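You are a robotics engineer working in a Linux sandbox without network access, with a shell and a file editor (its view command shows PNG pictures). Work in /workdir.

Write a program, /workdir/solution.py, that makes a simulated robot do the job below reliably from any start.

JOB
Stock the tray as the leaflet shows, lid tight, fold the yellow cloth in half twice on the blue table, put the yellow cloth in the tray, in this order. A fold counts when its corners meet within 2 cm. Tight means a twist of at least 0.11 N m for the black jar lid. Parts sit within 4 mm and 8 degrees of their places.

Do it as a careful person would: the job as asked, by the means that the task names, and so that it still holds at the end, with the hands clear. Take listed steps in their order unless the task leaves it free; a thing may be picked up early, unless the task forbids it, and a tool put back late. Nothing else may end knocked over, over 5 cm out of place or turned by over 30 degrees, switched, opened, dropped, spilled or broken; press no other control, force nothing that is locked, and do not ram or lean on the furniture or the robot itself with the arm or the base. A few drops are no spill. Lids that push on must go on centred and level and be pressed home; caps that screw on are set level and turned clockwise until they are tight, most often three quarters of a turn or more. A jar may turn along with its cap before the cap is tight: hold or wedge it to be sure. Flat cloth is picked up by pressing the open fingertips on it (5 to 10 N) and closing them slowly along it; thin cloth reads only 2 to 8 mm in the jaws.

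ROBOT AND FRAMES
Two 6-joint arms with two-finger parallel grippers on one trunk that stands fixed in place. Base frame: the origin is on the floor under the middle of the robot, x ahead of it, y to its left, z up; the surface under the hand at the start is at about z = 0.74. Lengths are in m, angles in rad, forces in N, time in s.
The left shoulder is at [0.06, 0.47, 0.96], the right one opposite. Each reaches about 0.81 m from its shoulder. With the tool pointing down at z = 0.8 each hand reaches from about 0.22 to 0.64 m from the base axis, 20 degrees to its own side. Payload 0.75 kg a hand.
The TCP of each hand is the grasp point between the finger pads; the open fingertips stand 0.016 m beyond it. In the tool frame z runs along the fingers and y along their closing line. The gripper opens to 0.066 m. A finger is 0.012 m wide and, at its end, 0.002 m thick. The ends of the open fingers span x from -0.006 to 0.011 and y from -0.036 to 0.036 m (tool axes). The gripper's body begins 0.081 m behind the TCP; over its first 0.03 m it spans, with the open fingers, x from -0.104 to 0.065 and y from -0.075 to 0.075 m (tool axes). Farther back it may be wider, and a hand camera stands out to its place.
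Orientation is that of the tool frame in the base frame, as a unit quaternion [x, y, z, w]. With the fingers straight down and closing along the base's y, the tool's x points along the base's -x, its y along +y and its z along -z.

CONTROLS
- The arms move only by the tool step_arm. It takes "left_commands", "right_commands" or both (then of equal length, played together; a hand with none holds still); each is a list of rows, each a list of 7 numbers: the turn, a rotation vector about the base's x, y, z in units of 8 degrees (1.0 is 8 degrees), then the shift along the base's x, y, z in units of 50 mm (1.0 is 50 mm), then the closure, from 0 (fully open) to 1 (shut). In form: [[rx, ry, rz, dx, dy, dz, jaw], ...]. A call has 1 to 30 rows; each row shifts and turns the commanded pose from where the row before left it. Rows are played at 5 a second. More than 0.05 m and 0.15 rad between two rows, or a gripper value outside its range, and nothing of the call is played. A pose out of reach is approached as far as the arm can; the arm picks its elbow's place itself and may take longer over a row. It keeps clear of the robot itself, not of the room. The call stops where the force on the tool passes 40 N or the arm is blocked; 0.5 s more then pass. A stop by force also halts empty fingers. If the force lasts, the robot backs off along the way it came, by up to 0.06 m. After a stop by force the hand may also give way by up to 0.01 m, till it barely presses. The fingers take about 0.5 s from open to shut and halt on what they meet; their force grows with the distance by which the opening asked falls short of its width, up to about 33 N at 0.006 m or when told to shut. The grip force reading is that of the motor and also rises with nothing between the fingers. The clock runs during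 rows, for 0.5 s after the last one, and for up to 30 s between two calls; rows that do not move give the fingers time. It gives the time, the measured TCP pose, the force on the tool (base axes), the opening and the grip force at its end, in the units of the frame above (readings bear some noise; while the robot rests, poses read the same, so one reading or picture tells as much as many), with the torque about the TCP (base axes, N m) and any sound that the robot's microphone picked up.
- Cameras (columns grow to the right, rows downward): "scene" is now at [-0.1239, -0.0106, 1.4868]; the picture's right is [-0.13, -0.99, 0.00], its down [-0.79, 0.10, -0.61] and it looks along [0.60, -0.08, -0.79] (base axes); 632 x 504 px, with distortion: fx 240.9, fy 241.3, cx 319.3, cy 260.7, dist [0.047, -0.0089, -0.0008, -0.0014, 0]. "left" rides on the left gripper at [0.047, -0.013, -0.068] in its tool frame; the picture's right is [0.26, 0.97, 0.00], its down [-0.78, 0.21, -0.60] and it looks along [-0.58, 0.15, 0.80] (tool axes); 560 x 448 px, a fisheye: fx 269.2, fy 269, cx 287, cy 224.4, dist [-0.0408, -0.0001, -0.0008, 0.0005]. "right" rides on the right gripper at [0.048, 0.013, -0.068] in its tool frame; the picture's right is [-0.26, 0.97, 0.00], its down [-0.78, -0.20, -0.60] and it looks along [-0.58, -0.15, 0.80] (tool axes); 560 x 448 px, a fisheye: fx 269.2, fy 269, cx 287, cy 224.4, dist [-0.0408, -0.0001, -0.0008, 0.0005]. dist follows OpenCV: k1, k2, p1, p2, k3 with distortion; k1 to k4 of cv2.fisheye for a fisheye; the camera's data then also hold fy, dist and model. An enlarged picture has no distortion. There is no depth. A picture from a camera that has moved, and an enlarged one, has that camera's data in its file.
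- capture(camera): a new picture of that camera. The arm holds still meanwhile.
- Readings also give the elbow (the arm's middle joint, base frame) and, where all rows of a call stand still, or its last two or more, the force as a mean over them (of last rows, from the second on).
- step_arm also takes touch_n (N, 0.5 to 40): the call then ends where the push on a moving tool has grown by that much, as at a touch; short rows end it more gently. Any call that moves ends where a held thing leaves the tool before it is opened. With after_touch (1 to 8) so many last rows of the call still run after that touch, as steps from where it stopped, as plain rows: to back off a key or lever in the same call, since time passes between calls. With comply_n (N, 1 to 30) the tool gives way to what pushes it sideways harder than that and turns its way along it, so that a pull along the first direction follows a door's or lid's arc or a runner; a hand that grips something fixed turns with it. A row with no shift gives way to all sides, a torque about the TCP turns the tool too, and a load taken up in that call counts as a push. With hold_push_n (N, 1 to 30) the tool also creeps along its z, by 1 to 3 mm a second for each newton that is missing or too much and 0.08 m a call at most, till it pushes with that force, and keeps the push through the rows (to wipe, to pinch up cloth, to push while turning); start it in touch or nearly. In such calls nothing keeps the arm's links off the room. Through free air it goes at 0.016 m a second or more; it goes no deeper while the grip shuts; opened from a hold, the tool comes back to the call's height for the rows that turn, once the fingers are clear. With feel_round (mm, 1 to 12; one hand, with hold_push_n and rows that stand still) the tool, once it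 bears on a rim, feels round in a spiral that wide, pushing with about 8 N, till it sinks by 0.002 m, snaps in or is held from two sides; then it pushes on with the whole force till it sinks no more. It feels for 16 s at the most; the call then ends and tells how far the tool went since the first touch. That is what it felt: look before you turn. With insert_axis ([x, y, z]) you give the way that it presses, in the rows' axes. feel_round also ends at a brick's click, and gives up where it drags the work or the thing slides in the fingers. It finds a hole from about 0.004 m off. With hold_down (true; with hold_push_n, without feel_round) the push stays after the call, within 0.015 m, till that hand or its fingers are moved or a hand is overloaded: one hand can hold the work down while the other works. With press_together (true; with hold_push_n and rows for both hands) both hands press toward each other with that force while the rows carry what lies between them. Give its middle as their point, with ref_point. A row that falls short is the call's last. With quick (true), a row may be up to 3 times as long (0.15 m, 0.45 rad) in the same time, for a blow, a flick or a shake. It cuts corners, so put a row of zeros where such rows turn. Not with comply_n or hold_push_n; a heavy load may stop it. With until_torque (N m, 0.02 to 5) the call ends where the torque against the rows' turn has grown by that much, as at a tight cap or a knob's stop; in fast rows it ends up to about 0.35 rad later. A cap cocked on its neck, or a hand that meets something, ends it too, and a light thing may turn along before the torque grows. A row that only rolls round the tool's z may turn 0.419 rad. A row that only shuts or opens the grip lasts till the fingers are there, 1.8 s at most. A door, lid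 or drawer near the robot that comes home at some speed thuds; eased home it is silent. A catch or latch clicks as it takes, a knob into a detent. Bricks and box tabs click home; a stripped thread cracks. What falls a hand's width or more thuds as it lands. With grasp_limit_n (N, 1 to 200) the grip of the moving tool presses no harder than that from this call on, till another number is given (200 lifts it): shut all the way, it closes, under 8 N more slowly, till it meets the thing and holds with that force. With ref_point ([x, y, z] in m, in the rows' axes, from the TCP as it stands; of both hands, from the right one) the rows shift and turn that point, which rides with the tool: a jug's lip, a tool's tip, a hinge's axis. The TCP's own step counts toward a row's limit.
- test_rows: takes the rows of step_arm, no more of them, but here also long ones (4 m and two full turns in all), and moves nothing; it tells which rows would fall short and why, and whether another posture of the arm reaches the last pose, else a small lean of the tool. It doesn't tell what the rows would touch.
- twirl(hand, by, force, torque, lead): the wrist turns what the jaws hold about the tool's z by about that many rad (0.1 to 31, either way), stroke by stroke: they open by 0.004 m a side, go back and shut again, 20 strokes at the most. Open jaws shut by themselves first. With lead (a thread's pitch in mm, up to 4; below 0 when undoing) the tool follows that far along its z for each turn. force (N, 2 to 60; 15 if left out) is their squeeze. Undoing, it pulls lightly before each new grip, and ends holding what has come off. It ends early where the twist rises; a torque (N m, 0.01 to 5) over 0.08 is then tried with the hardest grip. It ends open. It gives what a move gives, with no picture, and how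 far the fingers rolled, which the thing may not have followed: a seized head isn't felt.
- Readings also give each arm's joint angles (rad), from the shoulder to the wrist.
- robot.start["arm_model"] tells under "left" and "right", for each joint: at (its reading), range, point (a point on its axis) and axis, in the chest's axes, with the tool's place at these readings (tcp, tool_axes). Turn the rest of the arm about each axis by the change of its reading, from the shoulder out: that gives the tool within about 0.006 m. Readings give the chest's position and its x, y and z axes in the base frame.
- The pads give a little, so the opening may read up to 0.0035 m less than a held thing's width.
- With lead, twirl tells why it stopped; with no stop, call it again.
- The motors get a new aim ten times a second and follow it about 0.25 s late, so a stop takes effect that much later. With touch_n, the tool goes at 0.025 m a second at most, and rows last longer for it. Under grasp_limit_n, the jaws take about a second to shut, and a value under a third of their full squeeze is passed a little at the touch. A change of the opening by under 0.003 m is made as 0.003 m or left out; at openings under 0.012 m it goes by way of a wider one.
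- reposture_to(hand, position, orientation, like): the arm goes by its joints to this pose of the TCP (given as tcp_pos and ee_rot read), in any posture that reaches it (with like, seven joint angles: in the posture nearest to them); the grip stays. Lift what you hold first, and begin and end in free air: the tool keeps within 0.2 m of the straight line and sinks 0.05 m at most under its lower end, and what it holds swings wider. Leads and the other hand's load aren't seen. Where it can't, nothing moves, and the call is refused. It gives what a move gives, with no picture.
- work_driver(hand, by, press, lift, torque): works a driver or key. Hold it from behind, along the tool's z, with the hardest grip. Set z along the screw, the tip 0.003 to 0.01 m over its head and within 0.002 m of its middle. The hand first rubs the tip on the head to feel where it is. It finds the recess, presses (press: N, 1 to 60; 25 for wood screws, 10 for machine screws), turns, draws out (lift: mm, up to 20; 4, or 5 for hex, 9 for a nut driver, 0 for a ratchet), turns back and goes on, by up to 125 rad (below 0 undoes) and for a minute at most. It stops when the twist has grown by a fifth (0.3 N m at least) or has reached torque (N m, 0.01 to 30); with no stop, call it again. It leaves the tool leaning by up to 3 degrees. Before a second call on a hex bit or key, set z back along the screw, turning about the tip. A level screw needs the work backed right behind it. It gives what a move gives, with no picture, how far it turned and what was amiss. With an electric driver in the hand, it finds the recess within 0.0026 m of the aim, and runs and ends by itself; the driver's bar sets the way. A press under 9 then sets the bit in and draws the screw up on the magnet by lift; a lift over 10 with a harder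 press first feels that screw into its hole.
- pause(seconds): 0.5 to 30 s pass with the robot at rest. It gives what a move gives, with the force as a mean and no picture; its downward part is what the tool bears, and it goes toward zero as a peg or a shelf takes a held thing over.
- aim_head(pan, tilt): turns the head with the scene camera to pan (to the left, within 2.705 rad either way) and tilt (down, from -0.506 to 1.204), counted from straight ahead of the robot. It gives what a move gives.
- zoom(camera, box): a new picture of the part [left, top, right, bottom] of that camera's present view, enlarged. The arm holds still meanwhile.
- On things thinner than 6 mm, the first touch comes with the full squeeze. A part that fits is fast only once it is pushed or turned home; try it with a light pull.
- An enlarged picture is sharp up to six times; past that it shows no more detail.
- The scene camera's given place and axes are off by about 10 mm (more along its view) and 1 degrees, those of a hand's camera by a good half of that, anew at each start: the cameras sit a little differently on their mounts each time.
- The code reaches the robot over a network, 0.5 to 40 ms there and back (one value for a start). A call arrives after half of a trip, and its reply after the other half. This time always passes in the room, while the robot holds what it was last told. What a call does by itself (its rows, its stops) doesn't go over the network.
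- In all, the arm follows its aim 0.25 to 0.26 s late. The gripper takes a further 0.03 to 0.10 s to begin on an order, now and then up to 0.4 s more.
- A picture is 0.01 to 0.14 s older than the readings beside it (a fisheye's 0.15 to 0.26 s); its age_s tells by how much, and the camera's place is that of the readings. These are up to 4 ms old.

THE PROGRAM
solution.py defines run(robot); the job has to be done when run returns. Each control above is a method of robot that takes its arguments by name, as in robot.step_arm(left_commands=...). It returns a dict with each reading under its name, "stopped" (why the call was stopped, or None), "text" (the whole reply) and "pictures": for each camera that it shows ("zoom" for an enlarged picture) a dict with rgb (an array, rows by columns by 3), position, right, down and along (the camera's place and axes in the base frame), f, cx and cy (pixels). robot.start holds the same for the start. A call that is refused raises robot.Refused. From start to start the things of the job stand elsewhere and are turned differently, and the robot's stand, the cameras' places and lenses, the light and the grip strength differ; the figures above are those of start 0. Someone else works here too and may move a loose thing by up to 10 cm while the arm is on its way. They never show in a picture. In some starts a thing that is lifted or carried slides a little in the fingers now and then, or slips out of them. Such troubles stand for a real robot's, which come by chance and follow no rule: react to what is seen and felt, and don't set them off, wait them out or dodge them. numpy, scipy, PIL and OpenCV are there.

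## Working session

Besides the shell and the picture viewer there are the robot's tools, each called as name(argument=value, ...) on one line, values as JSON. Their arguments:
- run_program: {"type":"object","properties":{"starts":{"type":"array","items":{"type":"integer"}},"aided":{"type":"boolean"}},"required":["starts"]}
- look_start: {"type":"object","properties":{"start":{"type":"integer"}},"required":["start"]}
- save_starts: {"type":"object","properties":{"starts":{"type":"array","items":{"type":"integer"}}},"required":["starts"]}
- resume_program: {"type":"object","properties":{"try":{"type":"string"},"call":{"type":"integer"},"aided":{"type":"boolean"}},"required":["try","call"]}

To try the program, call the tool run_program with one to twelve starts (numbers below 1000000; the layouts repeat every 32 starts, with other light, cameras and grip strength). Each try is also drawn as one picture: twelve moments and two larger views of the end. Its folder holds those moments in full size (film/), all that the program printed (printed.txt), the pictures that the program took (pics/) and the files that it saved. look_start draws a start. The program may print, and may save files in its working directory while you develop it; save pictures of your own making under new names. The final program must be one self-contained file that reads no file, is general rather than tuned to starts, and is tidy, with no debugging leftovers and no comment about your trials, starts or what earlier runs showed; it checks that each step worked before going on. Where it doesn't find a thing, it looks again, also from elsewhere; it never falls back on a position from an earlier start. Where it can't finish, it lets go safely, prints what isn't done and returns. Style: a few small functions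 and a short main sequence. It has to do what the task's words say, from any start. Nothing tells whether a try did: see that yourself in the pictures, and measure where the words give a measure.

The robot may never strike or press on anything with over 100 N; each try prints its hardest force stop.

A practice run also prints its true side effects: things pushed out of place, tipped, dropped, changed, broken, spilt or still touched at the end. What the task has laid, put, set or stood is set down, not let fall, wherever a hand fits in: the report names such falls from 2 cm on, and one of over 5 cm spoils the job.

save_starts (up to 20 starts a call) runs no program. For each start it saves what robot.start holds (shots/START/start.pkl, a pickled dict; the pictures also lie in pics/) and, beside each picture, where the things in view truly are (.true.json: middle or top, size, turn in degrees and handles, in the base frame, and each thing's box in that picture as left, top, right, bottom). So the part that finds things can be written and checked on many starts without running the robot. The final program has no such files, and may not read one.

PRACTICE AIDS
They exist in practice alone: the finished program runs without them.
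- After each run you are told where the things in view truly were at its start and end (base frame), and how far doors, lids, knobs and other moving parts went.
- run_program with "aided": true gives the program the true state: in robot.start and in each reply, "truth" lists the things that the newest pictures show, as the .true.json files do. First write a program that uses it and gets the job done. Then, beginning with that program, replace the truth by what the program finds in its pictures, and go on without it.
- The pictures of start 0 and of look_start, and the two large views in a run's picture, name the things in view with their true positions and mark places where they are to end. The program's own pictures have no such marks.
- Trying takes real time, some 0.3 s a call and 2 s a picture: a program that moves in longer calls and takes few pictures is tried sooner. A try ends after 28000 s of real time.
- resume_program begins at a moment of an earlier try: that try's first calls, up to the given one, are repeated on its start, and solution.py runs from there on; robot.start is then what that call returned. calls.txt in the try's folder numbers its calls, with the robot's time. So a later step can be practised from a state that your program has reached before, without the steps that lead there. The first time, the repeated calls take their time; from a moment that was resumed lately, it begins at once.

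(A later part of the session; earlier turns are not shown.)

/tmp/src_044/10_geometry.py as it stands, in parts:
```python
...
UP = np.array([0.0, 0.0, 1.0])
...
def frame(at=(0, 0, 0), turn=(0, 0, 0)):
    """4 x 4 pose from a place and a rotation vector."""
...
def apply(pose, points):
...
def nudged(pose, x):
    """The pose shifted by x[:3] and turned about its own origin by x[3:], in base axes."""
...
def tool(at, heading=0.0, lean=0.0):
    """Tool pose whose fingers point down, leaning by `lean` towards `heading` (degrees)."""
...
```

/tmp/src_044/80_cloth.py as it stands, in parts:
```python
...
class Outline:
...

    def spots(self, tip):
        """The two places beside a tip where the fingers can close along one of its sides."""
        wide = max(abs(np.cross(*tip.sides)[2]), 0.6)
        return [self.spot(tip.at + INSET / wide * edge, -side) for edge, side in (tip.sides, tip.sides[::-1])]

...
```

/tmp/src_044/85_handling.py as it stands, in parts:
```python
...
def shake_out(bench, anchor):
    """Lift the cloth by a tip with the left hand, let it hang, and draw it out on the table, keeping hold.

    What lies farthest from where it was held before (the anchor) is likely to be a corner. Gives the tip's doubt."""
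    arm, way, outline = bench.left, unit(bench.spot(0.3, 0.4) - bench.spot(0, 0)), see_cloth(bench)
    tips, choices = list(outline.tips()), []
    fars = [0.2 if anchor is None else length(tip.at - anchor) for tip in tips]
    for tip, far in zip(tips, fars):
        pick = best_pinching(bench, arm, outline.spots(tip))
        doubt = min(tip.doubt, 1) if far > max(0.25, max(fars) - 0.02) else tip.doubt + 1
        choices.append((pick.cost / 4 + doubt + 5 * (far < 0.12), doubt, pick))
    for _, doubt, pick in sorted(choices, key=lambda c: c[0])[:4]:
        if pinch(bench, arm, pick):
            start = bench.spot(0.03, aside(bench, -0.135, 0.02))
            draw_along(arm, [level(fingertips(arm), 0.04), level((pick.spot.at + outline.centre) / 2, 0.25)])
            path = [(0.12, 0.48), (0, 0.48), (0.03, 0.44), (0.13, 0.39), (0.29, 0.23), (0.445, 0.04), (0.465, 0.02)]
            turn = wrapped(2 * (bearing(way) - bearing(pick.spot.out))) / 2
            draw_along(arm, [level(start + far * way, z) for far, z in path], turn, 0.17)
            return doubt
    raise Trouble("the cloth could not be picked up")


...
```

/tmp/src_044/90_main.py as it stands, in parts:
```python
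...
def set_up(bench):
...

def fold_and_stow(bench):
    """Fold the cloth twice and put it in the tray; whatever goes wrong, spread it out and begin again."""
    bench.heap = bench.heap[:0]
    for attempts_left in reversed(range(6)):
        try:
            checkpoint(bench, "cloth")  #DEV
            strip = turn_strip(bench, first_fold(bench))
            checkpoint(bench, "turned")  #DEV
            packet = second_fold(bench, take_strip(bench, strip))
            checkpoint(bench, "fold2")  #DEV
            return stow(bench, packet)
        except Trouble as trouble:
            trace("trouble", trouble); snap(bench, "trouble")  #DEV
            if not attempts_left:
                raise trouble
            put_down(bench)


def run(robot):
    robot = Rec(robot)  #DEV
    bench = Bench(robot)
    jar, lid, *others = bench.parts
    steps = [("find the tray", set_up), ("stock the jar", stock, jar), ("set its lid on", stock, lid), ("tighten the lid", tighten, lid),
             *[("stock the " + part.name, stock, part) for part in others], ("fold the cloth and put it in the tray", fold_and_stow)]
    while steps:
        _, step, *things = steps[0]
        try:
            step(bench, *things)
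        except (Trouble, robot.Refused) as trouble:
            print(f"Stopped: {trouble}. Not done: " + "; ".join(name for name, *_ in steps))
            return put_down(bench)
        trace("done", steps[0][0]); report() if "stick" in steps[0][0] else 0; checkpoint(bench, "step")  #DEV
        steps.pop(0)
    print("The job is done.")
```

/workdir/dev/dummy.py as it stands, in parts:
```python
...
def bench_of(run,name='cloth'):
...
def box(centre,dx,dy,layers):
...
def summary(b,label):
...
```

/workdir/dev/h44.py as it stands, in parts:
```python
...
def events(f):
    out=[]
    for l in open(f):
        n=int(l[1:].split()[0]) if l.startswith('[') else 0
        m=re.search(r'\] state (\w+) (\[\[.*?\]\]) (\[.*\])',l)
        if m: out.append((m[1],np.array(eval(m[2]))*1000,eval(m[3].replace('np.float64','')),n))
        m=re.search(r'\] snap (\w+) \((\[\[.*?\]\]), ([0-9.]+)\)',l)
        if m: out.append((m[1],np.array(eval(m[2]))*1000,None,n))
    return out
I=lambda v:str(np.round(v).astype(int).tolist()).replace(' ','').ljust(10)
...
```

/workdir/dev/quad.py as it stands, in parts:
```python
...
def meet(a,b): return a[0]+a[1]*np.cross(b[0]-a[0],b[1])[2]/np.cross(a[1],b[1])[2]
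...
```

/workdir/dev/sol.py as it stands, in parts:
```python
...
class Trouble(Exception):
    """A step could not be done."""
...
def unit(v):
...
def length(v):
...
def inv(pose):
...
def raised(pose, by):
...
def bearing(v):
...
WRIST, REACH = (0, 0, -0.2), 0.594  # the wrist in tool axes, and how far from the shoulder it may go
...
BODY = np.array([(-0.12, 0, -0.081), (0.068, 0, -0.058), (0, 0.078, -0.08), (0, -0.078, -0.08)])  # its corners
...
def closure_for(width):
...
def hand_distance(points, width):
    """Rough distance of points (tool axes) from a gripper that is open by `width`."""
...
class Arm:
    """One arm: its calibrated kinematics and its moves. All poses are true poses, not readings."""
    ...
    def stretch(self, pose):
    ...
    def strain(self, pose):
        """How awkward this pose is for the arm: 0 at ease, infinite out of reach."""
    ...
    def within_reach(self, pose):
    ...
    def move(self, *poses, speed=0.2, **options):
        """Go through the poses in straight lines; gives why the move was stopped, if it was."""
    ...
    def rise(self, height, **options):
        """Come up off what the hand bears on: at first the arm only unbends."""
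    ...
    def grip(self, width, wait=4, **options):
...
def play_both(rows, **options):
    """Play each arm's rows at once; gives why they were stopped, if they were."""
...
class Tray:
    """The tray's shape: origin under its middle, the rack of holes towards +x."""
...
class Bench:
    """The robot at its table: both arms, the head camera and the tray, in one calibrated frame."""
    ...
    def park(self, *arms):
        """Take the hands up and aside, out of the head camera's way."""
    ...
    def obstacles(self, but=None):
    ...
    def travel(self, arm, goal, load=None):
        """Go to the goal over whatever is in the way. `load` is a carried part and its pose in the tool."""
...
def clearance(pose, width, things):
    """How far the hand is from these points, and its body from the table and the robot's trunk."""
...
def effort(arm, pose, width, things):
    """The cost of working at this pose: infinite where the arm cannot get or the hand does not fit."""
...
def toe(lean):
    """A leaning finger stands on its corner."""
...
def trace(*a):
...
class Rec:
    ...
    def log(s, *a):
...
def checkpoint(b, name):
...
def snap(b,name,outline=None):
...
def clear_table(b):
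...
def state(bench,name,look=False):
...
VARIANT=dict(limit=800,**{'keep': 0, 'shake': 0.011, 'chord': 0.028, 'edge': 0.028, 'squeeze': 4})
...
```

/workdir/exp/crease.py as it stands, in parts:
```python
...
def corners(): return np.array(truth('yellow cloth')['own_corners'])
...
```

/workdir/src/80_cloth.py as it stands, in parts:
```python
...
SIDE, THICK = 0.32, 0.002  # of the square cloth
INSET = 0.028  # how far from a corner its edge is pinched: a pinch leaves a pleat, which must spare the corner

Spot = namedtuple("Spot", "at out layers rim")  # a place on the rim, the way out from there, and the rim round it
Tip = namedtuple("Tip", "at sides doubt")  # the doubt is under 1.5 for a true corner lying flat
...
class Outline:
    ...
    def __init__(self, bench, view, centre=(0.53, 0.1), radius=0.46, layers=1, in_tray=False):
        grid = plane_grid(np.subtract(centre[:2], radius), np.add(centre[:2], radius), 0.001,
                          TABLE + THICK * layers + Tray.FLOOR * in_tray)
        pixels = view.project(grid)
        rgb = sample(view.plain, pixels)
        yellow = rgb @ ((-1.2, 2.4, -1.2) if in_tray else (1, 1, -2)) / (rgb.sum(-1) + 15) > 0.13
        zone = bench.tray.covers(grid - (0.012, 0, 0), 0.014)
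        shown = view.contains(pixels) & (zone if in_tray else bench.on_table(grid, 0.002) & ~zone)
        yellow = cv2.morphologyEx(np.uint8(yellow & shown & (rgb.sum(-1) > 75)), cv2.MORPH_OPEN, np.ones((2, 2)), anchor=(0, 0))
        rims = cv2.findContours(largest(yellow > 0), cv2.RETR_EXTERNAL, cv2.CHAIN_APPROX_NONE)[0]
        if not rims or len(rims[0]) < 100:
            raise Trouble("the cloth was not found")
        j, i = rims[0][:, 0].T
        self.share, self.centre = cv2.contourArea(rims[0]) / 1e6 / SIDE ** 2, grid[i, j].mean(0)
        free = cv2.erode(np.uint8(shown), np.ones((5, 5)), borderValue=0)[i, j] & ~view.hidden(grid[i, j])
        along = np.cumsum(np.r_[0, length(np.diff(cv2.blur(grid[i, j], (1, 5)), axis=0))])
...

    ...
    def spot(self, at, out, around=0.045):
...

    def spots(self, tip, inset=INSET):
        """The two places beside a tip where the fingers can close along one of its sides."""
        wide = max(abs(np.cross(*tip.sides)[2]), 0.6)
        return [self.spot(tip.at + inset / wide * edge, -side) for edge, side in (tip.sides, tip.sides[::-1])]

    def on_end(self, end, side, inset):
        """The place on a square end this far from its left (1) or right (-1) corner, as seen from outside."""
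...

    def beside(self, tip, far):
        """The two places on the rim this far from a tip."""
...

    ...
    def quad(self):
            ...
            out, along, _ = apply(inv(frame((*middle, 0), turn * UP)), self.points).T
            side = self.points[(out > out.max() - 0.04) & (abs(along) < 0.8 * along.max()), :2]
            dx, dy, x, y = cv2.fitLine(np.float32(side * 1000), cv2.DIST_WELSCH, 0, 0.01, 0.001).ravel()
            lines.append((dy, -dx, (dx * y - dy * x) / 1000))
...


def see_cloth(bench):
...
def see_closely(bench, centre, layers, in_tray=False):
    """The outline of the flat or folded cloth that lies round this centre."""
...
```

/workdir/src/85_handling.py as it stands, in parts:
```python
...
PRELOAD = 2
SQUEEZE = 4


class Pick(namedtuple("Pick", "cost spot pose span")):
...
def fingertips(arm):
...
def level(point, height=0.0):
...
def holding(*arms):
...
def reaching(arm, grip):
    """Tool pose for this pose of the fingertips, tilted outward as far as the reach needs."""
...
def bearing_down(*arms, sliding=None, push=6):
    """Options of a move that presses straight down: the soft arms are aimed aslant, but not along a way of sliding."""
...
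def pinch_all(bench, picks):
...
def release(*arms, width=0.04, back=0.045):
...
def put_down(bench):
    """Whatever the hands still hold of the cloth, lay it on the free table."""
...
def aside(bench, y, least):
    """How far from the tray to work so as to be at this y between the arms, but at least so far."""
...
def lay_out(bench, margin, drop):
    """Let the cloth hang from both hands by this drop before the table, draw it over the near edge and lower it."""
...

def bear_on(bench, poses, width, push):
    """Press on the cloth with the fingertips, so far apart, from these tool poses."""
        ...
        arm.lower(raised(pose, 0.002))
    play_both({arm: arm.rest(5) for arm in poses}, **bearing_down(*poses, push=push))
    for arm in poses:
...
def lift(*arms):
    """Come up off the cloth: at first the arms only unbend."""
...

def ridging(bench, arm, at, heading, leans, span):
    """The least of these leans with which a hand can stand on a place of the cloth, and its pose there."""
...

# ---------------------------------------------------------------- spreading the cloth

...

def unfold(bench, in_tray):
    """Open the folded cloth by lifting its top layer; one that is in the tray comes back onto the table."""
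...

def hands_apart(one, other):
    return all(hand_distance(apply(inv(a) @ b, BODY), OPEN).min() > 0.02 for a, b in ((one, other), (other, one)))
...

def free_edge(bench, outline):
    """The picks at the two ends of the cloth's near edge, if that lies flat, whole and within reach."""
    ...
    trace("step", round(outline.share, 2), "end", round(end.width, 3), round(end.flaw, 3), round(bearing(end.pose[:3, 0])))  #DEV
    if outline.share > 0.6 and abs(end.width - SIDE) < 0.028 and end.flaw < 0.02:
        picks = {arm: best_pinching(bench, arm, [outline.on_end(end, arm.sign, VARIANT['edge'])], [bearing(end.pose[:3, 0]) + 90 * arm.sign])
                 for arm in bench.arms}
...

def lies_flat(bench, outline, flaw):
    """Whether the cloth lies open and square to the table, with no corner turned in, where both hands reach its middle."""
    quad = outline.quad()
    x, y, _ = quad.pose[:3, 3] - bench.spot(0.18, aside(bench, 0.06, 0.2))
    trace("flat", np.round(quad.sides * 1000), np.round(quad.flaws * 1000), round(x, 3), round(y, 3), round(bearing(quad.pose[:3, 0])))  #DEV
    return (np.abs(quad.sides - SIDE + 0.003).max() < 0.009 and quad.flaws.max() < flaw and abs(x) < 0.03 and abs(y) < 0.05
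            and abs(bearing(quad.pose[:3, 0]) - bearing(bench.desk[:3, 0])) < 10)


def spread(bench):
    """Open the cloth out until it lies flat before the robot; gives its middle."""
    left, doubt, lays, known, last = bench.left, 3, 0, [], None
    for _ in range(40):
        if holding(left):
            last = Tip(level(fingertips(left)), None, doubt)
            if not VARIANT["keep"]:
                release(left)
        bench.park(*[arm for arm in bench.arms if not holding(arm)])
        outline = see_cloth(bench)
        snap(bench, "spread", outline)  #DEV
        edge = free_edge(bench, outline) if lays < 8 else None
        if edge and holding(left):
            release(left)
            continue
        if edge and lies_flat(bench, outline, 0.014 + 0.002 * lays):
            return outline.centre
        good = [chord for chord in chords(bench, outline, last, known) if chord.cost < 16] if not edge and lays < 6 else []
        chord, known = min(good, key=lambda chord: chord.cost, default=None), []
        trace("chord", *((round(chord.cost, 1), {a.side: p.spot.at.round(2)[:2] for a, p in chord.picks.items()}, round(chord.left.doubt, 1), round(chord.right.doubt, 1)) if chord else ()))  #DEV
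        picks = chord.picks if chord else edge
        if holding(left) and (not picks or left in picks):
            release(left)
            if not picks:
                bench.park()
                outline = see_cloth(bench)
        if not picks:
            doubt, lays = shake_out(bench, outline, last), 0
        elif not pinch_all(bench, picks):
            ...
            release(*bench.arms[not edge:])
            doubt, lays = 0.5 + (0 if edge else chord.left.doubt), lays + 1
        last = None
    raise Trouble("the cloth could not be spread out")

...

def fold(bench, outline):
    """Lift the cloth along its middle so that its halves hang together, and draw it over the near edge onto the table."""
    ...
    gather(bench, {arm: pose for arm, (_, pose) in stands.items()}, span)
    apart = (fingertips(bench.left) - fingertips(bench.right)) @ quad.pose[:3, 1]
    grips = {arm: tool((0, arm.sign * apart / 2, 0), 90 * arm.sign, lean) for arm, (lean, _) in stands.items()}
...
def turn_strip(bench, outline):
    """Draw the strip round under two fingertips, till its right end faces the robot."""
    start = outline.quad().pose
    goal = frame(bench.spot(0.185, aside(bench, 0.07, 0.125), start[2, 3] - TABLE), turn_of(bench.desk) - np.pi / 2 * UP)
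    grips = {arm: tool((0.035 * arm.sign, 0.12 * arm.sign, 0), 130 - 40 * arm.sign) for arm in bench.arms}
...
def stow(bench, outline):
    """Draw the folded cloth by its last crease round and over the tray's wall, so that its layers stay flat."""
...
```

View /tmp/m.png

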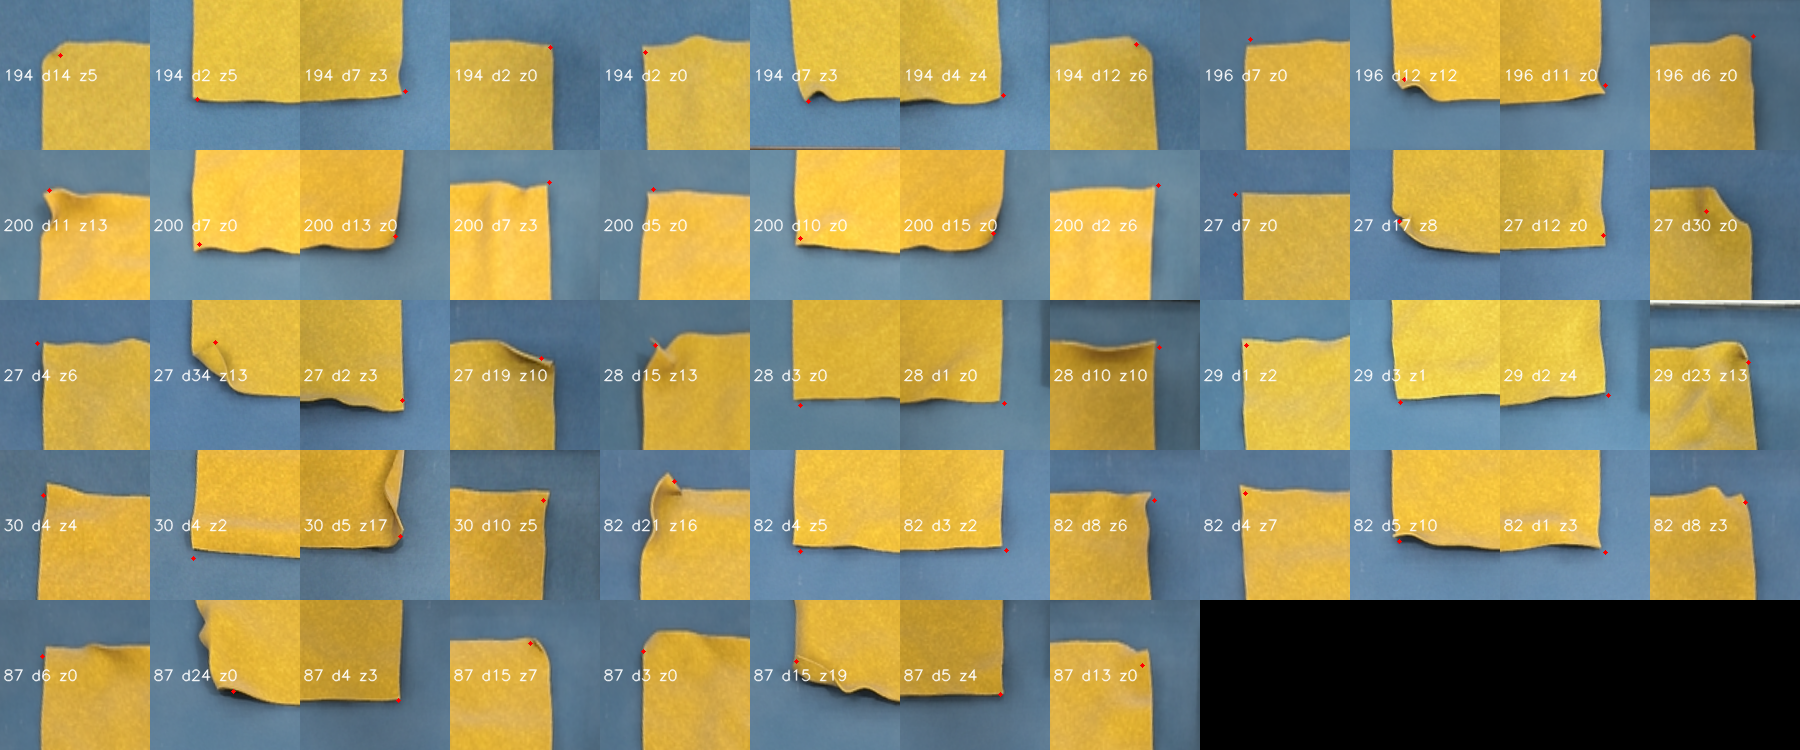

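```bash
cd /workdir; cat > dev/h45c.py <<'E'
from h44 import *
for f in sorted(glob.glob(f'runs/{sys.argv[1]}_start*/log.txt')):
    E=events(f)
    for i,e in enumerate(E):
        if e[0]=='seen2' and E[i-1][0]=='risen':
            flat,down,risen=E[i-3:i]; c=flat[1]; o=np.argsort(c[:,0]); near,far=o[:2],o[2:]; near,far=near[np.argsort(-c[near,1])],far[np.argsort(-c[far,1])]
            t=np.array([a[1] for a in down[2]])*1000; r=np.array([a[1] for a in risen[2]])*1000; d=down[1]; g=e[1][near]-e[1][far]; u=np.cross(t[0]-t[1],[0,0,1]); u/=np.linalg.norm(u)
            print(f.split('/')[1][9:].ljust(4),'pred',I((d[near]+d[far]-2*t)@u),'risen',I((risen[1][near]+risen[1][far]-2*r)@u),'len',I((d[far]-d[near])@u),'wid n,f',I([d[near[0],1]-d[near[1],1],d[far[0],1]-d[far[1],1]]),'top-bottom L',I(g[0]).ljust(14),'R',I(g[1]))
E
python3 dev/h45c.py 045; for f in runs/044_start*/log.txt; do echo $f $(grep -m1 "\] step" $f | cut -d' ' -f2) $(grep "\] step" $f | tail -1| cut -d' ' -f2) $(grep -c "\] step" $f); done; grep "\] quad 2" runs/045_start200/log.txt runs/045_start87/log.txt
```

```text
194  pred [-10,9]    risen [-7,0]     len [307,312]  wid n,f [315,306]  top-bottom L [-9,3,17]      R [1,2,6]   
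194  pred [5,-9]     risen [0,-7]     len [314,305]  wid n,f [308,304]  top-bottom L [-5,-11,4]     R [-5,-3,13]
196  pred [18,16]    risen [9,16]     len [312,311]  wid n,f [310,314]  top-bottom L [-4,-9,12]     R [0,-1,2]  
200  pred [0,12]     risen [-1,12]    len [304,309]  wid n,f [312,304]  top-bottom L [-4,3,9]       R [8,13,3]  
200  pred [11,21]    risen [16,14]    len [310,306]  wid n,f [310,312]  top-bottom L [1,1,1]        R [8,12,2]  
27   pred [19,0]     risen [17,5]     len [303,300]  wid n,f [313,293]  top-bottom L [9,-14,9]      R [-9,-30,-5]
27   pred [19,-12]   risen [16,-8]    len [287,292]  wid n,f [298,308]  top-bottom L [4,-27,16]     R [-2,-11,9]
28   pred [-16,-7]   risen [-13,-2]   len [307,305]  wid n,f [313,304]  top-bottom L [-7,3,2]       R [2,9,2]   
29   pred [-10,-15]  risen [-9,-9]    len [313,285]  wid n,f [314,303]  top-bottom L [-8,-3,2]      R [5,0,9]   
30   pred [-21,0]    risen [-19,-5]   len [314,307]  wid n,f [308,314]  top-bottom L [-6,-2,2]      R [4,10,18] 
82   pred [-18,-3]   risen [-9,-3]    len [307,311]  wid n,f [315,294]  top-bottom L [-3,4,7]       R [-2,3,4]  
82   pred [0,-4]     risen [-16,6]    len [306,313]  wid n,f [315,308]  top-bottom L [-9,-16,12]    R [6,-15,-1]
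87   pred [6,-6]     risen [0,-8]     len [306,308]  wid n,f [292,302]  top-bottom L [7,-22,0]      R [-3,-3,6] 
87   pred [13,-14]   risen [4,-7]     len [297,304]  wid n,f [306,306]  top-bottom L [11,-12,11]    R [-8,-7,3] 
runs/044_start194/log.txt t=113] t=212] 4
runs/044_start196/log.txt t=116] t=276] 5
runs/044_start197/log.txt t=139] t=416] 8
runs/044_start200/log.txt t=106] t=425] 10
runs/044_start202/log.txt t=146] t=252] 4
runs/044_start204/log.txt t=109] t=268] 5
runs/044_start206/log.txt t=126] t=234] 4
runs/044_start27/log.txt t=135] t=256] 4
runs/044_start28/log.txt t=122] t=189] 3
runs/044_start29/log.txt t=125] t=223] 4
runs/044_start30/log.txt t=119] t=223] 4
runs/044_start31/log.txt t=117] t=295] 5
runs/045_start200/log.txt:[329 t=517] quad 2 [310. 160. 322. 156.] [2. 8. 6. 0.] [0.4133 0.0904 0.744 ] 0.2
runs/045_start200/log.txt:[349 t=554] quad 2 [158. 332. 157. 315.] [1. 3. 3. 0.] [0.4804 0.0762 0.744 ] 4.0
runs/045_start200/log.txt:[455 t=726] quad 2 [312. 160. 320. 157.] [1. 6. 5. 1.] [0.4133 0.0914 0.744 ] 0.5
runs/045_start200/log.txt:[476 t=763] quad 2 [159. 326. 157. 317.] [7. 3. 3. 1.] [0.4805 0.0756 0.744 ] 3.6
runs/045_start87/log.txt:[237 t=373] quad 2 [316. 162. 317. 159.] [1. 5. 4. 1.] [0.4201 0.0856 0.744 ] 1.4
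runs/045_start87/log.txt:[257 t=411] quad 2 [159. 318. 157. 315.] [4. 4. 1. 0.] [0.4832 0.0679 0.744 ] -2.1
runs/045_start87/log.txt:[501 t=802] quad 2 [307. 162. 318. 164.] [ 1.  9. 12.  2.] [0.417  0.0847 0.744 ] 1.9
runs/045_start87/log.txt:[522 t=840] quad 2 [154. 312. 158. 310.] [6. 7. 4. 5.] [0.486 0.069 0.744] -2.3
```

```bash
cd /workdir; cat > /tmp/t.py <<'E'
import sys; sys.path.insert(0,'/workdir/dev')
from dummy import *
for run,c,yaw in (('045_start200',(0.4804,0.0762,0.744),4),('045_start200',(0.4804,0.05,0.744),4),('045_start200',(0.4804,0.03,0.744),0),('045_start133',(0.43,0.085,0.744),4)):
    b=bench_of(run); b.heap=b.heap[:0]; things=b.obstacles(); q=frame(c,np.radians(yaw)*UP)
    for arm,inset in zip(b.arms,(0.022,0.017)):
        at=apply(q,(0,arm.sign*(0.079-inset),0))
        print(run,arm.side,[(lean,round(clearance(p:=nudged(tool(at,yaw+90*arm.sign,lean),(0,0,0,0,0.008,0))@frame(-toe(lean)),0.04,things),3),round(arm.stretch(p),3),round(arm.strain(p),1)) for lean in (-18,-26,-34,-42)])
E
python3 /tmp/t.py | sed 's/np.float64//g'; grep -n "^def tool" -A8 src/10_geometry.py; grep -n "" src/10_geometry.py | sed -n 1,94p | grep "def "
```

```text
045_start200 left [(-18, (0.052), (0.496), (0.7)), (-26, (0.032), (0.48), (0.6)), (-34, (0.012), (0.466), (0.6)), (-42, (-0.009), (0.455), (0.6))]
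045_start200 right [(-18, (0.031), (0.603), inf), (-26, (0.016), (0.585), (1.6)), (-34, (0.002), (0.57), (1.1)), (-42, (-0.01), (0.557), (0.8))]
045_start200 left [(-18, (0.052), (0.511), (0.7)), (-26, (0.032), (0.494), (0.7)), (-34, (0.012), (0.479), (0.6)), (-42, (-0.009), (0.467), (0.6))]
045_start200 right [(-18, (0.039), (0.585), (1.6)), (-26, (0.026), (0.568), (1.1)), (-34, (0.01), (0.553), (0.7)), (-42, (-0.01), (0.542), (0.6))]
045_start200 left [(-18, (0.052), (0.53), (0.7)), (-26, (0.032), (0.513), (0.6)), (-34, (0.012), (0.5), (0.6)), (-42, (-0.01), (0.489), (0.6))]
045_start200 right [(-18, (0.043), (0.565), (1.1)), (-26, (0.026), (0.547), (0.7)), (-34, (0.01), (0.531), (0.6)), (-42, (-0.01), (0.518), (0.6))]
045_start133 left [(-18, (0.052), (0.45), (0.7)), (-26, (0.032), (0.432), (0.6)), (-34, (0.012), (0.418), (0.6)), (-42, (-0.009), (0.407), (0.6))]
045_start133 right [(-18, (0.043), (0.574), (1.4)), (-26, (0.026), (0.555), (0.9)), (-34, (0.01), (0.538), (0.7)), (-42, (-0.01), (0.525), (0.6))]
66:def tool(at, heading=0.0, lean=0.0):
67-    """Tool pose whose fingers point down, leaning by `lean` towards `heading` (degrees)."""
68-    return frame(at, np.radians(heading) * UP) @ frame(turn=(0, np.radians(180 - lean), 0))
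69-
70-
71-def bearing(v):
72-    return np.degrees(np.arctan2(v[1], v[0]))
73-
74-
19:def unit(v):
24:def length(v):
28:def frame(at=(0, 0, 0), turn=(0, 0, 0)):
36:def turn_of(pose):
40:def apply(pose, points):
44:def inv(pose):
48:def shifted(pose, by):
52:def raised(pose, by):
56:def nudged(pose, x):
61:def gap(start, end):
66:def tool(at, heading=0.0, lean=0.0):
71:def bearing(v):
75:def towards(degrees):
79:def wrapped(degrees):
83:def solve(residual, x, spread, rounds=3, tolerance=np.inf):
```

```bash
cd /workdir; cp -r src /tmp/src_045; python3 - <<'E'
import re
def sub(path, old, new):
    s=open(path).read(); assert s.count(old)==1,(path,old,s.count(old)); open(path,'w').write(s.replace(old,new))
def between(path, start, end, new):
    s=open(path).read(); i=s.index(start); j=s.index(end,i) if end else len(s); open(path,'w').write(s[:i]+new+s[j:])
C,H,M='src/80_cloth.py','src/85_handling.py','src/90_main.py'
sub(C,"INSET = 0.028  # how far from a corner its edge is pinched: a pinch leaves a pleat, which must spare the corner\n","")
sub(C,"def spots(self, tip, inset=INSET):","def spots(self, tip):")
sub(C,"tip.at + inset / wide * edge","tip.at + 0.011 / wide * edge")
between(C,"    def on_end(","    def beside(",'''    def on_end(self, end, side):
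        """The place on a square end beside its left (1) or right (-1) corner, clear of a dog-ear."""
        corner = apply(end.pose, (0, -side * end.width / 2, 0))
        inset = max(0.017, 0.006 + 1.4 * length(self.points - corner).min())
        return self.spot(corner + side * inset * end.pose[:3, 1], end.pose[:3, 0])

''')
for k in ('"shake"','"chord"'): 
    s=open(H).read(); open(H,'w').write(s.replace(f"outline.spots(tip, VARIANT[{k}])","outline.spots(tip)"))
sub(H,"outline.on_end(end, arm.sign, VARIANT['edge'])","outline.on_end(end, arm.sign)")
sub(H,"def free_edge(bench, outline):","def free_edge(bench, outline, flaw):")
sub(H,"< 0.028 and end.flaw < 0.02:","< 0.028 and end.flaw < flaw:")
sub(H,'def bear_on(bench, poses, width, push):','def bear_on(bench, poses, width, push, **options):')
sub(H,"**bearing_down(*poses, push=push))","**bearing_down(*poses, push=push), **options)")
between(H,"def ridging(","# ---------------------------------------------------------------- spreading",'''def ridging(bench, arm, at, heading, least, span):
    """The first lean from `least` on with which a hand can stand on a place of the cloth, and its pose there."""
    things = bench.obstacles()
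    for lean in range(-least, -40, -4):
        pose = nudged(tool(at, heading, lean), (0, 0, 0, 0, 0.008, 0)) @ frame(-toe(lean))
        if effort(arm, pose, span, things) < np.inf and arm.stretch(pose) < REACH - 0.012:
            return lean, pose
    raise Trouble("the cloth lies out of reach")


def gather(bench, poses, span, layers):
    """Close the pressing fingers on the ridge that rises between them, and lift it; gives whether they hold it.

    A ridge that has missed a layer at the open left side, or has doubled up, is smoothed out again.
    """
    bear_on(bench, poses, span, 8)
    state(bench, "down", True)  #DEV
    rows = [[0.0] * 6 + [closure_for(width)] for width in [*np.arange(span, 0, -0.004), 0, 0, 0]]
    for _ in range(3):  # the call may end early, where the ridge shifts in the fingers
        rest = [row for row in rows if row[6] >= closure_for(min(arm.width for arm in poses) + 0.002)]
        stopped = play_both({arm: rest for arm in poses}, **bearing_down(*poses, push=8))
        trace("closed", span, [(a.side, a.width) for a in poses], (stopped or "")[:60])  #DEV
        if not stopped:
            break
    if all((0.0025 if layers > 1 and arm is bench.left else 0.0008) < arm.width < 0.0058 for arm in poses):
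        for arm in poses:
            arm.closure = 1.0
    else:
        play_both({arm: rows[-4::-1] + rows[:1] for arm in poses}, **bearing_down(*poses, push=8))
    lift(*poses)
    state(bench, "risen" if holding(*poses) else "failed", True)  #DEV
    return holding(*poses)


''')
between(H,"def unfold(","def hands_apart(","")
between(H,"def lies_flat(","def spread(",'''def lies_flat(bench, outline, flaw):
    """Whether the cloth lies open and square to the table, but for this flaw at a corner, where both hands reach its middle."""
    quad = outline.quad()
    x, y, _ = quad.pose[:3, 3] - bench.spot(0.195, aside(bench, 0.06, 0.2))
    trace("flat", np.round(quad.sides * 1000), np.round(quad.flaws * 1000), round(x, 3), round(y, 3), round(bearing(quad.pose[:3, 0])))  #DEV
    return (np.abs(quad.sides - SIDE + 0.003).max() < 0.01 and quad.flaws.max() < flaw and abs(x) < 0.026 and abs(y) < 0.05
            and abs(bearing(quad.pose[:3, 0]) - bearing(bench.desk[:3, 0])) < 10)


def touching(bench, arm, *places):
    """Tool poses with the shut fingertips on these places, turned the easier way round."""
    things, ahead = bench.obstacles(), bearing(places[0] - arm.shoulder)
    ways = [[reaching(arm, tool(place, ahead + turn)) for place in places] for turn in (90, -90)]
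    return min(ways, key=lambda way: sum(effort(arm, pose, 0, things) for pose in way))


STROKE = (0.015, 3)  #DEV


def smooth(bench, outline):
    """Stroke the corners flat, which pinches leave turned up, while the other hand holds the middle down."""
    quad = see_closely(bench, outline.centre, 1).quad()
    for arm, holder, own in ((bench.left, bench.right, slice(2)), (bench.right, bench.left, slice(2, 4))):
        middle = apply(quad.pose, (0, 0.03 * holder.sign, 0))
        bear_on(bench, {holder: touching(bench, holder, middle)[0]}, 0, 10, hold_down=True)
        for corner, flaw in zip(quad.corners[own], quad.flaws[own]):
            out = unit(corner - quad.pose[:3, 3])
            start, end = touching(bench, arm, corner - (0.04 + 1.5 * flaw) * out, corner + 0.004 * out)
            bear_on(bench, {arm: start}, 0, STROKE[1])
            arm.move(raised(end, fingertips(arm)[2] - corner[2]), speed=STROKE[0], **bearing_down(arm, sliding=out, push=STROKE[1]))
            lift(arm)
        lift(holder)
        bench.park(holder)
    return see_closely(bench, outline.centre, 1)


''')
between(H,"def spread(","        good = [chord",'''def spread(bench):
    """Open the cloth out until it lies flat and smooth before the robot; gives its outline."""
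    left, doubt, lays, smoothed, known = bench.left, 3, 0, 0, []
    for _ in range(40):
        last = Tip(level(fingertips(left)), None, doubt) if holding(left) else None
        bench.park(*[arm for arm in bench.arms if not holding(arm)])
        outline = see_cloth(bench)
        snap(bench, "spread", outline)  #DEV
        if not last and lies_flat(bench, outline, 0.04):
            outline, smoothed = smooth(bench, outline), smoothed + 1
            if lies_flat(bench, outline, FLAW + 0.003 * smoothed):
                return outline
        edge = free_edge(bench, outline, np.clip(0.01 + 0.008 * lays, 0.02, 0.036)) if lays < 8 else None
        if edge and last:
            release(left)
            continue
''')
sub(H,"lays + 1\n        last = None\n","lays + 1\n")
sub(H,"SQUEEZE = 4\n","SQUEEZE = 4\nFLAW = 0.008\n")
between(H,"def fold(bench","    apart = (fingertips",'''def mismatch(sides):
    """How far apart a fold's corners lie at most, going by its crease, left, open and right side."""
    crease, left, open_side, right = sides
    return np.hypot(2 * max(left - 0.158, right - 0.16, 0), max(open_side - crease - 0.003, 0))


def fold(bench, outline):
    """Lift the cloth along its middle so that its halves hang together, and draw it over the near edge onto the table."""
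    first = outline.layers == 1
    for span in (0.036, 0.04, 0.033) if first else SPANS2:
        quad = outline.quad()
        half, yaw = (quad.sides[0] + quad.sides[2]) / 4, bearing(quad.pose[:3, 0])
        stands = {arm: ridging(bench, arm, apply(quad.pose, (0, arm.sign * (half - inset), 0)), yaw + 90 * arm.sign, 8 if first else 18, span)
                  for arm, inset in zip(bench.arms, (0.022, 0.017))}
        if gather(bench, {arm: pose for arm, (_, pose) in stands.items()}, span, outline.layers):
            break
        release(*bench.arms)
        outline = see_closely(bench, outline.centre, outline.layers)
    else:
        raise Trouble("the cloth could not be lifted along its middle")
''')
sub(H,"FLAW = 0.008\n","FLAW = 0.008\nSPANS2 = (0.04, 0.048, 0.044, 0.04)\n")
sub(H,"aside(bench, 0.07, 0.125), start","aside(bench, 0.045, 0.125), start")
s=open(H).read().rstrip('\n')+'''


def take_back(bench):
    """If the cloth is in the tray, bring it back onto the table."""
    for span in (0.03, 0.04, 0.024, 0.035):
        try:
            middle = see_closely(bench, apply(bench.tray.pose, (*Tray.WELL, 0)), 4, in_tray=True).centre
        except Trouble:
            return
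        if gather(bench, {bench.right: ridging(bench, bench.right, middle, 90, 0, span)[1]}, span, 1):
            put_down(bench)

'''
open(H,'w').write(s)
between(M,"def fold_and_stow","def run(",'''def checked(outline, limit, turned=0):
    """Gives the outline of a folded cloth back if its corners meet."""
    trace("mismatch", round(1000 * mismatch(np.roll(outline.quad().sides, turned))), limit)  #DEV
    if mismatch(np.roll(outline.quad().sides, turned)) > limit:
        raise Trouble("the cloth's corners do not meet")
    return outline


def fold_and_stow(bench):
    """Fold the cloth twice and put it in the tray; whatever goes wrong, spread it out and begin again."""
    bench.heap = bench.heap[:0]
    for attempt, limit in enumerate(LIMITS, 1):
        try:
            if attempt > 1:
                put_down(bench)
                take_back(bench)
            checkpoint(bench, "cloth")  #DEV
            strip = checked(fold(bench, spread(bench)), limit)
            packet = checked(fold(bench, turn_strip(bench, strip)), limit)
            return checked(stow(bench, packet), limit + 0.006, 1)
        except Trouble as trouble:
            trace("trouble", trouble); snap(bench, "trouble")  #DEV
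            if attempt == len(LIMITS):
                raise trouble


LIMITS = (0.018, 0.019, 0.02, 0.022, 0.025, 0.04)


''')
E
sed -n '/^def spread/,/^# ---.*folding/p' src/85_handling.py
```

```text
def spread(bench):
    """Open the cloth out until it lies flat and smooth before the robot; gives its outline."""
    left, doubt, lays, smoothed, known = bench.left, 3, 0, 0, []
    for _ in range(40):
        last = Tip(level(fingertips(left)), None, doubt) if holding(left) else None
        bench.park(*[arm for arm in bench.arms if not holding(arm)])
        outline = see_cloth(bench)
        snap(bench, "spread", outline)  #DEV
        if not last and lies_flat(bench, outline, 0.04):
            outline, smoothed = smooth(bench, outline), smoothed + 1
            if lies_flat(bench, outline, FLAW + 0.003 * smoothed):
                return outline
        edge = free_edge(bench, outline, np.clip(0.01 + 0.008 * lays, 0.02, 0.036)) if lays < 8 else None
        if edge and last:
            release(left)
            continue
        good = [chord for chord in chords(bench, outline, last, known) if chord.cost < 16] if not edge and lays < 6 else []
        chord, known = min(good, key=lambda chord: chord.cost, default=None), []
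        trace("chord", *((round(chord.cost, 1), {a.side: p.spot.at.round(2)[:2] for a, p in chord.picks.items()}, round(chord.left.doubt, 1), round(chord.right.doubt, 1)) if chord else ()))  #DEV
        picks = chord.picks if chord else edge
        if holding(left) and (not picks or left in picks):
            release(left)
            if not picks:
                bench.park()
                outline = see_cloth(bench)
        if not picks:
            doubt, lays = shake_out(bench, outline, last), 0
        elif not pinch_all(bench, picks):
            release(*picks)
            lays += 1.5
        elif bench.right not in picks:
            known, lays = fetch(bench, chord), lays + 0.5
        else:
            margin, drop = (0.085, 0.29) if edge or chord.right.doubt < 2 or outline.share > 0.7 else (0.1, 0.26)
            lay_out(bench, aside(bench, -0.08, margin), drop)
            release(*bench.arms[not edge:])
            doubt, lays = 0.5 + (0 if edge else chord.left.doubt), lays + 1
    raise Trouble("the cloth could not be spread out")


# ---------------------------------------------------------------- folding the cloth
```

```bash
cd /workdir; python3 - <<'E'
def sub(path, old, new):
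    s=open(path).read(); assert s.count(old)==1,(path,old,s.count(old)); open(path,'w').write(s.replace(old,new))
C,H,M='src/80_cloth.py','src/85_handling.py','src/90_main.py'
sub(C,"            side = self.points[(out > out.max() - 0.04) & (abs(along) < 0.8 * along.max()), :2]\n",
"            out[abs(along) > 0.8 * along.max()] = -1\n            side = self.points[out > out.max() - 0.04, :2]\n")
sub(H,"if not last and lies_flat(bench, outline, 0.04):","if not last and outline.share > 0.85 and lies_flat(bench, outline, 0.04):")
sub(C,"if not rims or len(rims[0]) < 100:","if not rims or len(rims[0]) < (200 if in_tray else 100):")
E
cat > exp/h3.py <<'E'
VARIANTS=@@
VARIANT=dict(limit=520)
FLAW=0.011
def checked(outline,limit,turned=0):
    trace("mismatch", round(1000 * mismatch(np.roll(outline.quad().sides, turned))))
    return outline
def run(robot):
    global SQUEEZE,STROKE,SPANS2
    VARIANT.update(VARIANTS[min(VARIANTS,key=lambda k:length(np.r_[robot.start['left_tcp_pos'],robot.start['right_tcp_pos']]-k))]); SQUEEZE,STROKE,SPANS2=VARIANT['squeeze'],VARIANT['stroke'],VARIANT['spans']
    robot=Rec(robot); b=Bench(robot); set_up(b); clear_table(b); b.park(); trace('variant',VARIANT)
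    try: fold_and_stow(b)
    except (robot.Refused,Trouble) as e: print(e); trace('refused',e)
E
cat > dev/smoke_h.py <<'E'
from dummy import *
def fake_pinch(bench,arm,pick,most=1):
    if pick.cost==np.inf: print('   NO PICK',arm.side); return False
    bench.travel(arm,arm.within_reach(pick.pose@frame((0,0,-0.09)))); arm.move(pick.pose); arm.grip(0); arm.rise(0.008); return True
sol.pinch=fake_pinch; sol.snap=sol.state=sol.draw=lambda *a:None; sol.Arm.look=lambda *a:None; sol.cloth_truth=lambda *a:None
old=sol.ridging
def ridging(*a): r=old(*a); print('      lean',a[1].side,r[0]); return r
sol.ridging=ridging
oldl=sol.lift; APART=[]
def lift(*a):
    APART.append(round(min(hand_distance(apply(inv(p)@q,BODY),0).min() for p,q in ((b.left.pose,b.right.pose),(b.right.pose,b.left.pose))),3)); oldl(*a)
sol.lift=lift
ref=bench_of('043_start163')
for run in sys.argv[1:] or ('043_start163','045_start133','045_start87','043_start178','045_start118'):
    b=bench_of(run); b.heap=b.heap[:0]; print(run,b.desk[:3,3],b.spot(0,0))
    for p,q in zip(b.parts,ref.parts): p.pose=b.tray.pose@inv(ref.tray.pose)@q.pose
    def see(bench,c,layers,in_tray=False):
        bench.park(); o=box(c,*((SIDE,SIDE) if layers==1 else (0.16,0.16) if layers==4 else (0.16,SIDE) if c[0]<b.desk[0,3]+0.15 else (SIDE,0.16)),layers); o.points[:,2]+=0.006*in_tray; o.centre[2]+=0.006*in_tray; return o
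    sol.see_closely=see; sol.see_cloth=lambda b:o
    pinch_all(b,sol.free_edge(b,box(b.spot(0.2,0.22),SIDE,SIDE,1),0.02)); sol.lay_out(b,aside(b,-0.08,0.085),0.29); c=between(b)[:3,3]-(0.145,0,0); release(*b.arms); summary(b,'flat')
    o=see(b,c,1); print('   flat',lies_flat(b,o,0.014),c-b.spot(0.195,aside(b,0.06,0.2)))
    o=sol.smooth(b,o); summary(b,'smooth'); print('   apart',APART); APART.clear()
    o=sol.fold(b,o); summary(b,'fold1')
    o=sol.turn_strip(b,o); summary(b,'turn')
    o=sol.fold(b,o); summary(b,'fold2')
    sol.stow(b,o); summary(b,'stow')
    sol.take_back(b); summary(b,'take'); APART.clear()
E
sed 's/@@/{}/' exp/h3.py > /tmp/h3.py; python3 build.py /tmp/h3.py; python3 dev/smoke_h.py | sed 's/np.float64//g' | uniq | grep -v "rows 2 "
```

```text
043_start163 [ 0.2519 -0.0025  0.74  ] [ 0.2503 -0.1591  0.74  ]
   flat left rows 75 ik True stretch 0.579 limits 0.17 q4 0.61 clear 0.033 at [0.295 0.206 0.753]
   flat right rows 76 ik True stretch 0.577 limits 0.14 q4 0.76 clear 0.020 at [ 0.588 -0.073  0.776]
   flat True [0.0037 0.0143 0.0221]
   smooth left rows 142 ik True stretch 0.589 limits 0.07 q4 0.59 clear 0.051 at [0.289 0.237 0.815]
   smooth right rows 169 ik True stretch 0.591 limits 0.05 q4 0.71 clear 0.004 at [ 0.613 -0.097  0.762]
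   apart [(0.132), (0.1), (0.106), (0.101), (0.103), (0.103)]
      lean left -8
      lean right -8
   fold1 left rows 104 ik True stretch 0.536 limits 0.51 q4 0.66 clear 0.046 at [0.224 0.201 0.824]
   fold1 right rows 107 ik True stretch 0.588 limits 0.09 q4 0.78 clear 0.043 at [ 0.221 -0.081  0.82 ]
   turn left rows 81 ik True stretch 0.577 limits 0.10 q4 0.68 clear 0.042 at [0.553 0.011 0.767]
   turn right rows 87 ik True stretch 0.581 limits 0.16 q4 0.95 clear 0.022 at [ 0.314 -0.049  0.764]
      lean left -18
      lean right -18
   fold2 left rows 104 ik True stretch 0.553 limits 0.35 q4 0.61 clear 0.041 at [0.222 0.064 0.841]
   fold2 right rows 117 ik True stretch 0.584 limits 0.15 q4 0.58 clear 0.027 at [ 0.436 -0.024  0.759]
   stow right rows 104 ik True stretch 0.596 limits -0.03 q4 0.41 clear -0.000 at [ 0.417 -0.339  0.756]
      lean right 0
   take left rows 52 ik True stretch 0.480 limits 0.17 q4 1.60 clear 0.273 at [0.304 0.449 1.057]
   take right rows 374 ik True stretch 0.581 limits 0.18 q4 0.79 clear 0.010 at [ 0.421 -0.281  0.772]
045_start133 [0.25 0.   0.74] [ 0.25   -0.0612  0.74  ]
   flat left rows 76 ik True stretch 0.564 limits 0.26 q4 0.44 clear 0.029 at [0.291 0.305 0.755]
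   flat right rows 77 ik True stretch 0.592 limits 0.04 q4 0.42 clear 0.014 at [0.568 0.022 0.794]
   flat True [-0.0081  0.0318  0.0321]
   smooth left rows 146 ik True stretch 0.589 limits 0.07 q4 0.42 clear 0.031 at [0.28  0.332 0.766]
   smooth right rows 196 ik True stretch 0.589 limits 0.04 q4 0.27 clear -0.015 at [0.59  0.002 0.755]
   apart [(0.163), (0.098), (0.104), (0.099), (0.071), (0.068)]
      lean left -8
      lean right -16
   fold1 left rows 104 ik True stretch 0.493 limits 0.54 q4 0.59 clear 0.047 at [0.22  0.28  0.825]
   fold1 right rows 112 ik True stretch 0.587 limits 0.08 q4 0.71 clear 0.037 at [ 0.22  -0.004  0.818]
   turn left rows 79 ik True stretch 0.582 limits 0.11 q4 0.71 clear 0.044 at [0.556 0.076 0.765]
   turn right rows 86 ik True stretch 0.590 limits 0.07 q4 0.90 clear 0.020 at [0.316 0.02  0.776]
      lean left -18
      lean right -18
   fold2 left rows 114 ik True stretch 0.541 limits 0.46 q4 0.50 clear 0.038 at [0.22  0.128 0.821]
   fold2 right rows 114 ik True stretch 0.583 limits 0.15 q4 0.67 clear 0.037 at [ 0.22  -0.     0.818]
   stow right rows 102 ik True stretch 0.595 limits -0.02 q4 0.54 clear 0.004 at [ 0.416 -0.237  0.767]
      lean right 0
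   take left rows 52 ik True stretch 0.480 limits 0.19 q4 1.58 clear 0.273 at [0.304 0.449 1.057]
   take right rows 370 ik True stretch 0.574 limits 0.15 q4 0.64 clear 0.010 at [ 0.419 -0.18   0.772]
045_start87 [ 0.2996 -0.0021  0.74  ] [ 0.2989 -0.1141  0.74  ]
   flat left rows 76 ik True stretch 0.576 limits 0.15 q4 0.62 clear 0.054 at [0.64  0.255 0.798]
   flat right rows 77 ik True stretch 0.593 limits -0.00 q4 0.32 clear 0.009 at [ 0.624 -0.033  0.784]
   flat True [-0.0035  0.0299  0.0271]
   smooth left rows 150 ik True stretch 0.589 limits 0.04 q4 0.60 clear 0.045 at [0.648 0.278 0.761]
   smooth right rows 203 ik True stretch 0.591 limits 0.00 q4 0.27 clear -0.016 at [ 0.644 -0.057  0.75 ]
   apart [(0.153), (0.097), (0.102), (0.105), (0.058), (0.059)]
      lean left -8
      lean right -16
   fold1 left rows 103 ik True stretch 0.550 limits 0.44 q4 0.69 clear 0.056 at [0.31  0.225 0.818]
   fold1 right rows 114 ik True stretch 0.587 limits 0.08 q4 0.67 clear 0.041 at [ 0.488 -0.057  0.772]
   turn left rows 81 ik True stretch 0.577 limits 0.05 q4 0.43 clear 0.027 at [0.6   0.012 0.769]
   turn right rows 88 ik True stretch 0.589 limits 0.06 q4 0.93 clear 0.039 at [ 0.375 -0.035  0.761]
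      lean left -18
      lean right -18
   fold2 left rows 105 ik True stretch 0.585 limits 0.09 q4 0.65 clear 0.049 at [0.308 0.071 0.815]
   fold2 right rows 113 ik True stretch 0.583 limits 0.10 q4 0.63 clear 0.041 at [ 0.488 -0.052  0.775]
   stow right rows 103 ik True stretch 0.594 limits -0.03 q4 0.54 clear 0.004 at [ 0.464 -0.291  0.767]
      lean right 0
   take left rows 52 ik True stretch 0.480 limits 0.17 q4 1.60 clear 0.273 at [0.304 0.449 1.057]
   take right rows 409 ik True stretch 0.577 limits 0.12 q4 0.72 clear 0.009 at [ 0.467 -0.234  0.771]
043_start178 [0.25 0.   0.74] [ 0.25   -0.2144  0.74  ]
   flat left rows 76 ik True stretch 0.577 limits 0.18 q4 0.68 clear 0.030 at [0.293 0.151 0.752]
   flat right rows 76 ik True stretch 0.577 limits 0.11 q4 0.72 clear 0.030 at [ 0.293 -0.14   0.752]
   flat True [0.0034 0.0094 0.0221]
   smooth left rows 141 ik True stretch 0.589 limits 0.06 q4 0.57 clear 0.051 at [0.286 0.235 0.815]
   smooth right rows 171 ik True stretch 0.592 limits 0.02 q4 0.73 clear 0.017 at [ 0.608 -0.101  0.759]
   apart [(0.127), (0.1), (0.105), (0.102), (0.103), (0.103)]
      lean left -8
      lean right -8
   fold1 left rows 104 ik True stretch 0.535 limits 0.52 q4 0.63 clear 0.046 at [0.22  0.201 0.823]
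   fold1 right rows 107 ik True stretch 0.589 limits 0.07 q4 0.79 clear 0.043 at [ 0.22  -0.081  0.821]
   turn left rows 79 ik True stretch 0.575 limits 0.12 q4 0.64 clear 0.042 at [0.551 0.015 0.766]
   turn right rows 86 ik True stretch 0.581 limits 0.15 q4 0.95 clear 0.020 at [ 0.312 -0.047  0.765]
      lean left -18
      lean right -18
   fold2 left rows 114 ik True stretch 0.551 limits 0.37 q4 0.57 clear 0.037 at [0.22  0.063 0.819]
   fold2 right rows 108 ik True stretch 0.584 limits 0.13 q4 0.59 clear 0.038 at [ 0.22  -0.063  0.819]
   stow right rows 108 ik True stretch 0.595 limits -0.04 q4 0.37 clear -0.001 at [ 0.41  -0.393  0.756]
      lean right 0
   take left rows 52 ik True stretch 0.480 limits 0.19 q4 1.58 clear 0.273 at [0.304 0.449 1.057]
   take right rows 366 ik True stretch 0.585 limits 0.11 q4 0.73 clear 0.010 at [ 0.414 -0.334  0.772]
045_start118 [0.3  0.   0.74] [ 0.3    -0.1603  0.74  ]
   flat left rows 76 ik True stretch 0.582 limits 0.15 q4 0.65 clear 0.064 at [0.342 0.205 0.753]
   flat right rows 77 ik True stretch 0.581 limits 0.07 q4 0.50 clear 0.013 at [ 0.636 -0.072  0.776]
   flat True [0.0031 0.0147 0.0202]
   smooth left rows 150 ik True stretch 0.589 limits 0.03 q4 0.63 clear 0.068 at [0.662 0.242 0.769]
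   smooth right rows 198 ik True stretch 0.590 limits 0.02 q4 0.43 clear -0.006 at [ 0.652 -0.091  0.758]
   apart [(0.128), (0.053), (0.072), (0.104), (0.036), (0.036)]
      lean left -8
      lean right -8
   fold1 left rows 103 ik True stretch 0.569 limits 0.28 q4 0.68 clear 0.056 at [0.308 0.198 0.819]
   fold1 right rows 105 ik True stretch 0.589 limits 0.04 q4 0.86 clear 0.053 at [ 0.308 -0.078  0.816]
   turn left rows 81 ik True stretch 0.575 limits 0.06 q4 0.39 clear 0.027 at [0.6   0.014 0.769]
   turn right rows 87 ik True stretch 0.585 limits 0.10 q4 0.97 clear 0.050 at [ 0.364 -0.052  0.763]
      lean left -18
      lean right -18
   fold2 left rows 109 ik True stretch 0.585 limits 0.09 q4 0.64 clear 0.049 at [0.308 0.061 0.815]
   fold2 right rows 105 ik True stretch 0.584 limits 0.08 q4 0.67 clear 0.031 at [ 0.483 -0.02   0.764]
   stow right rows 108 ik True stretch 0.594 limits -0.05 q4 0.52 clear -0.001 at [ 0.466 -0.338  0.756]
      lean right 0
   take left rows 52 ik True stretch 0.481 limits 0.20 q4 1.57 clear 0.274 at [0.304 0.449 1.058]
   take right rows 410 ik True stretch 0.567 limits 0.18 q4 0.85 clear 0.010 at [ 0.47  -0.28   0.773]
```

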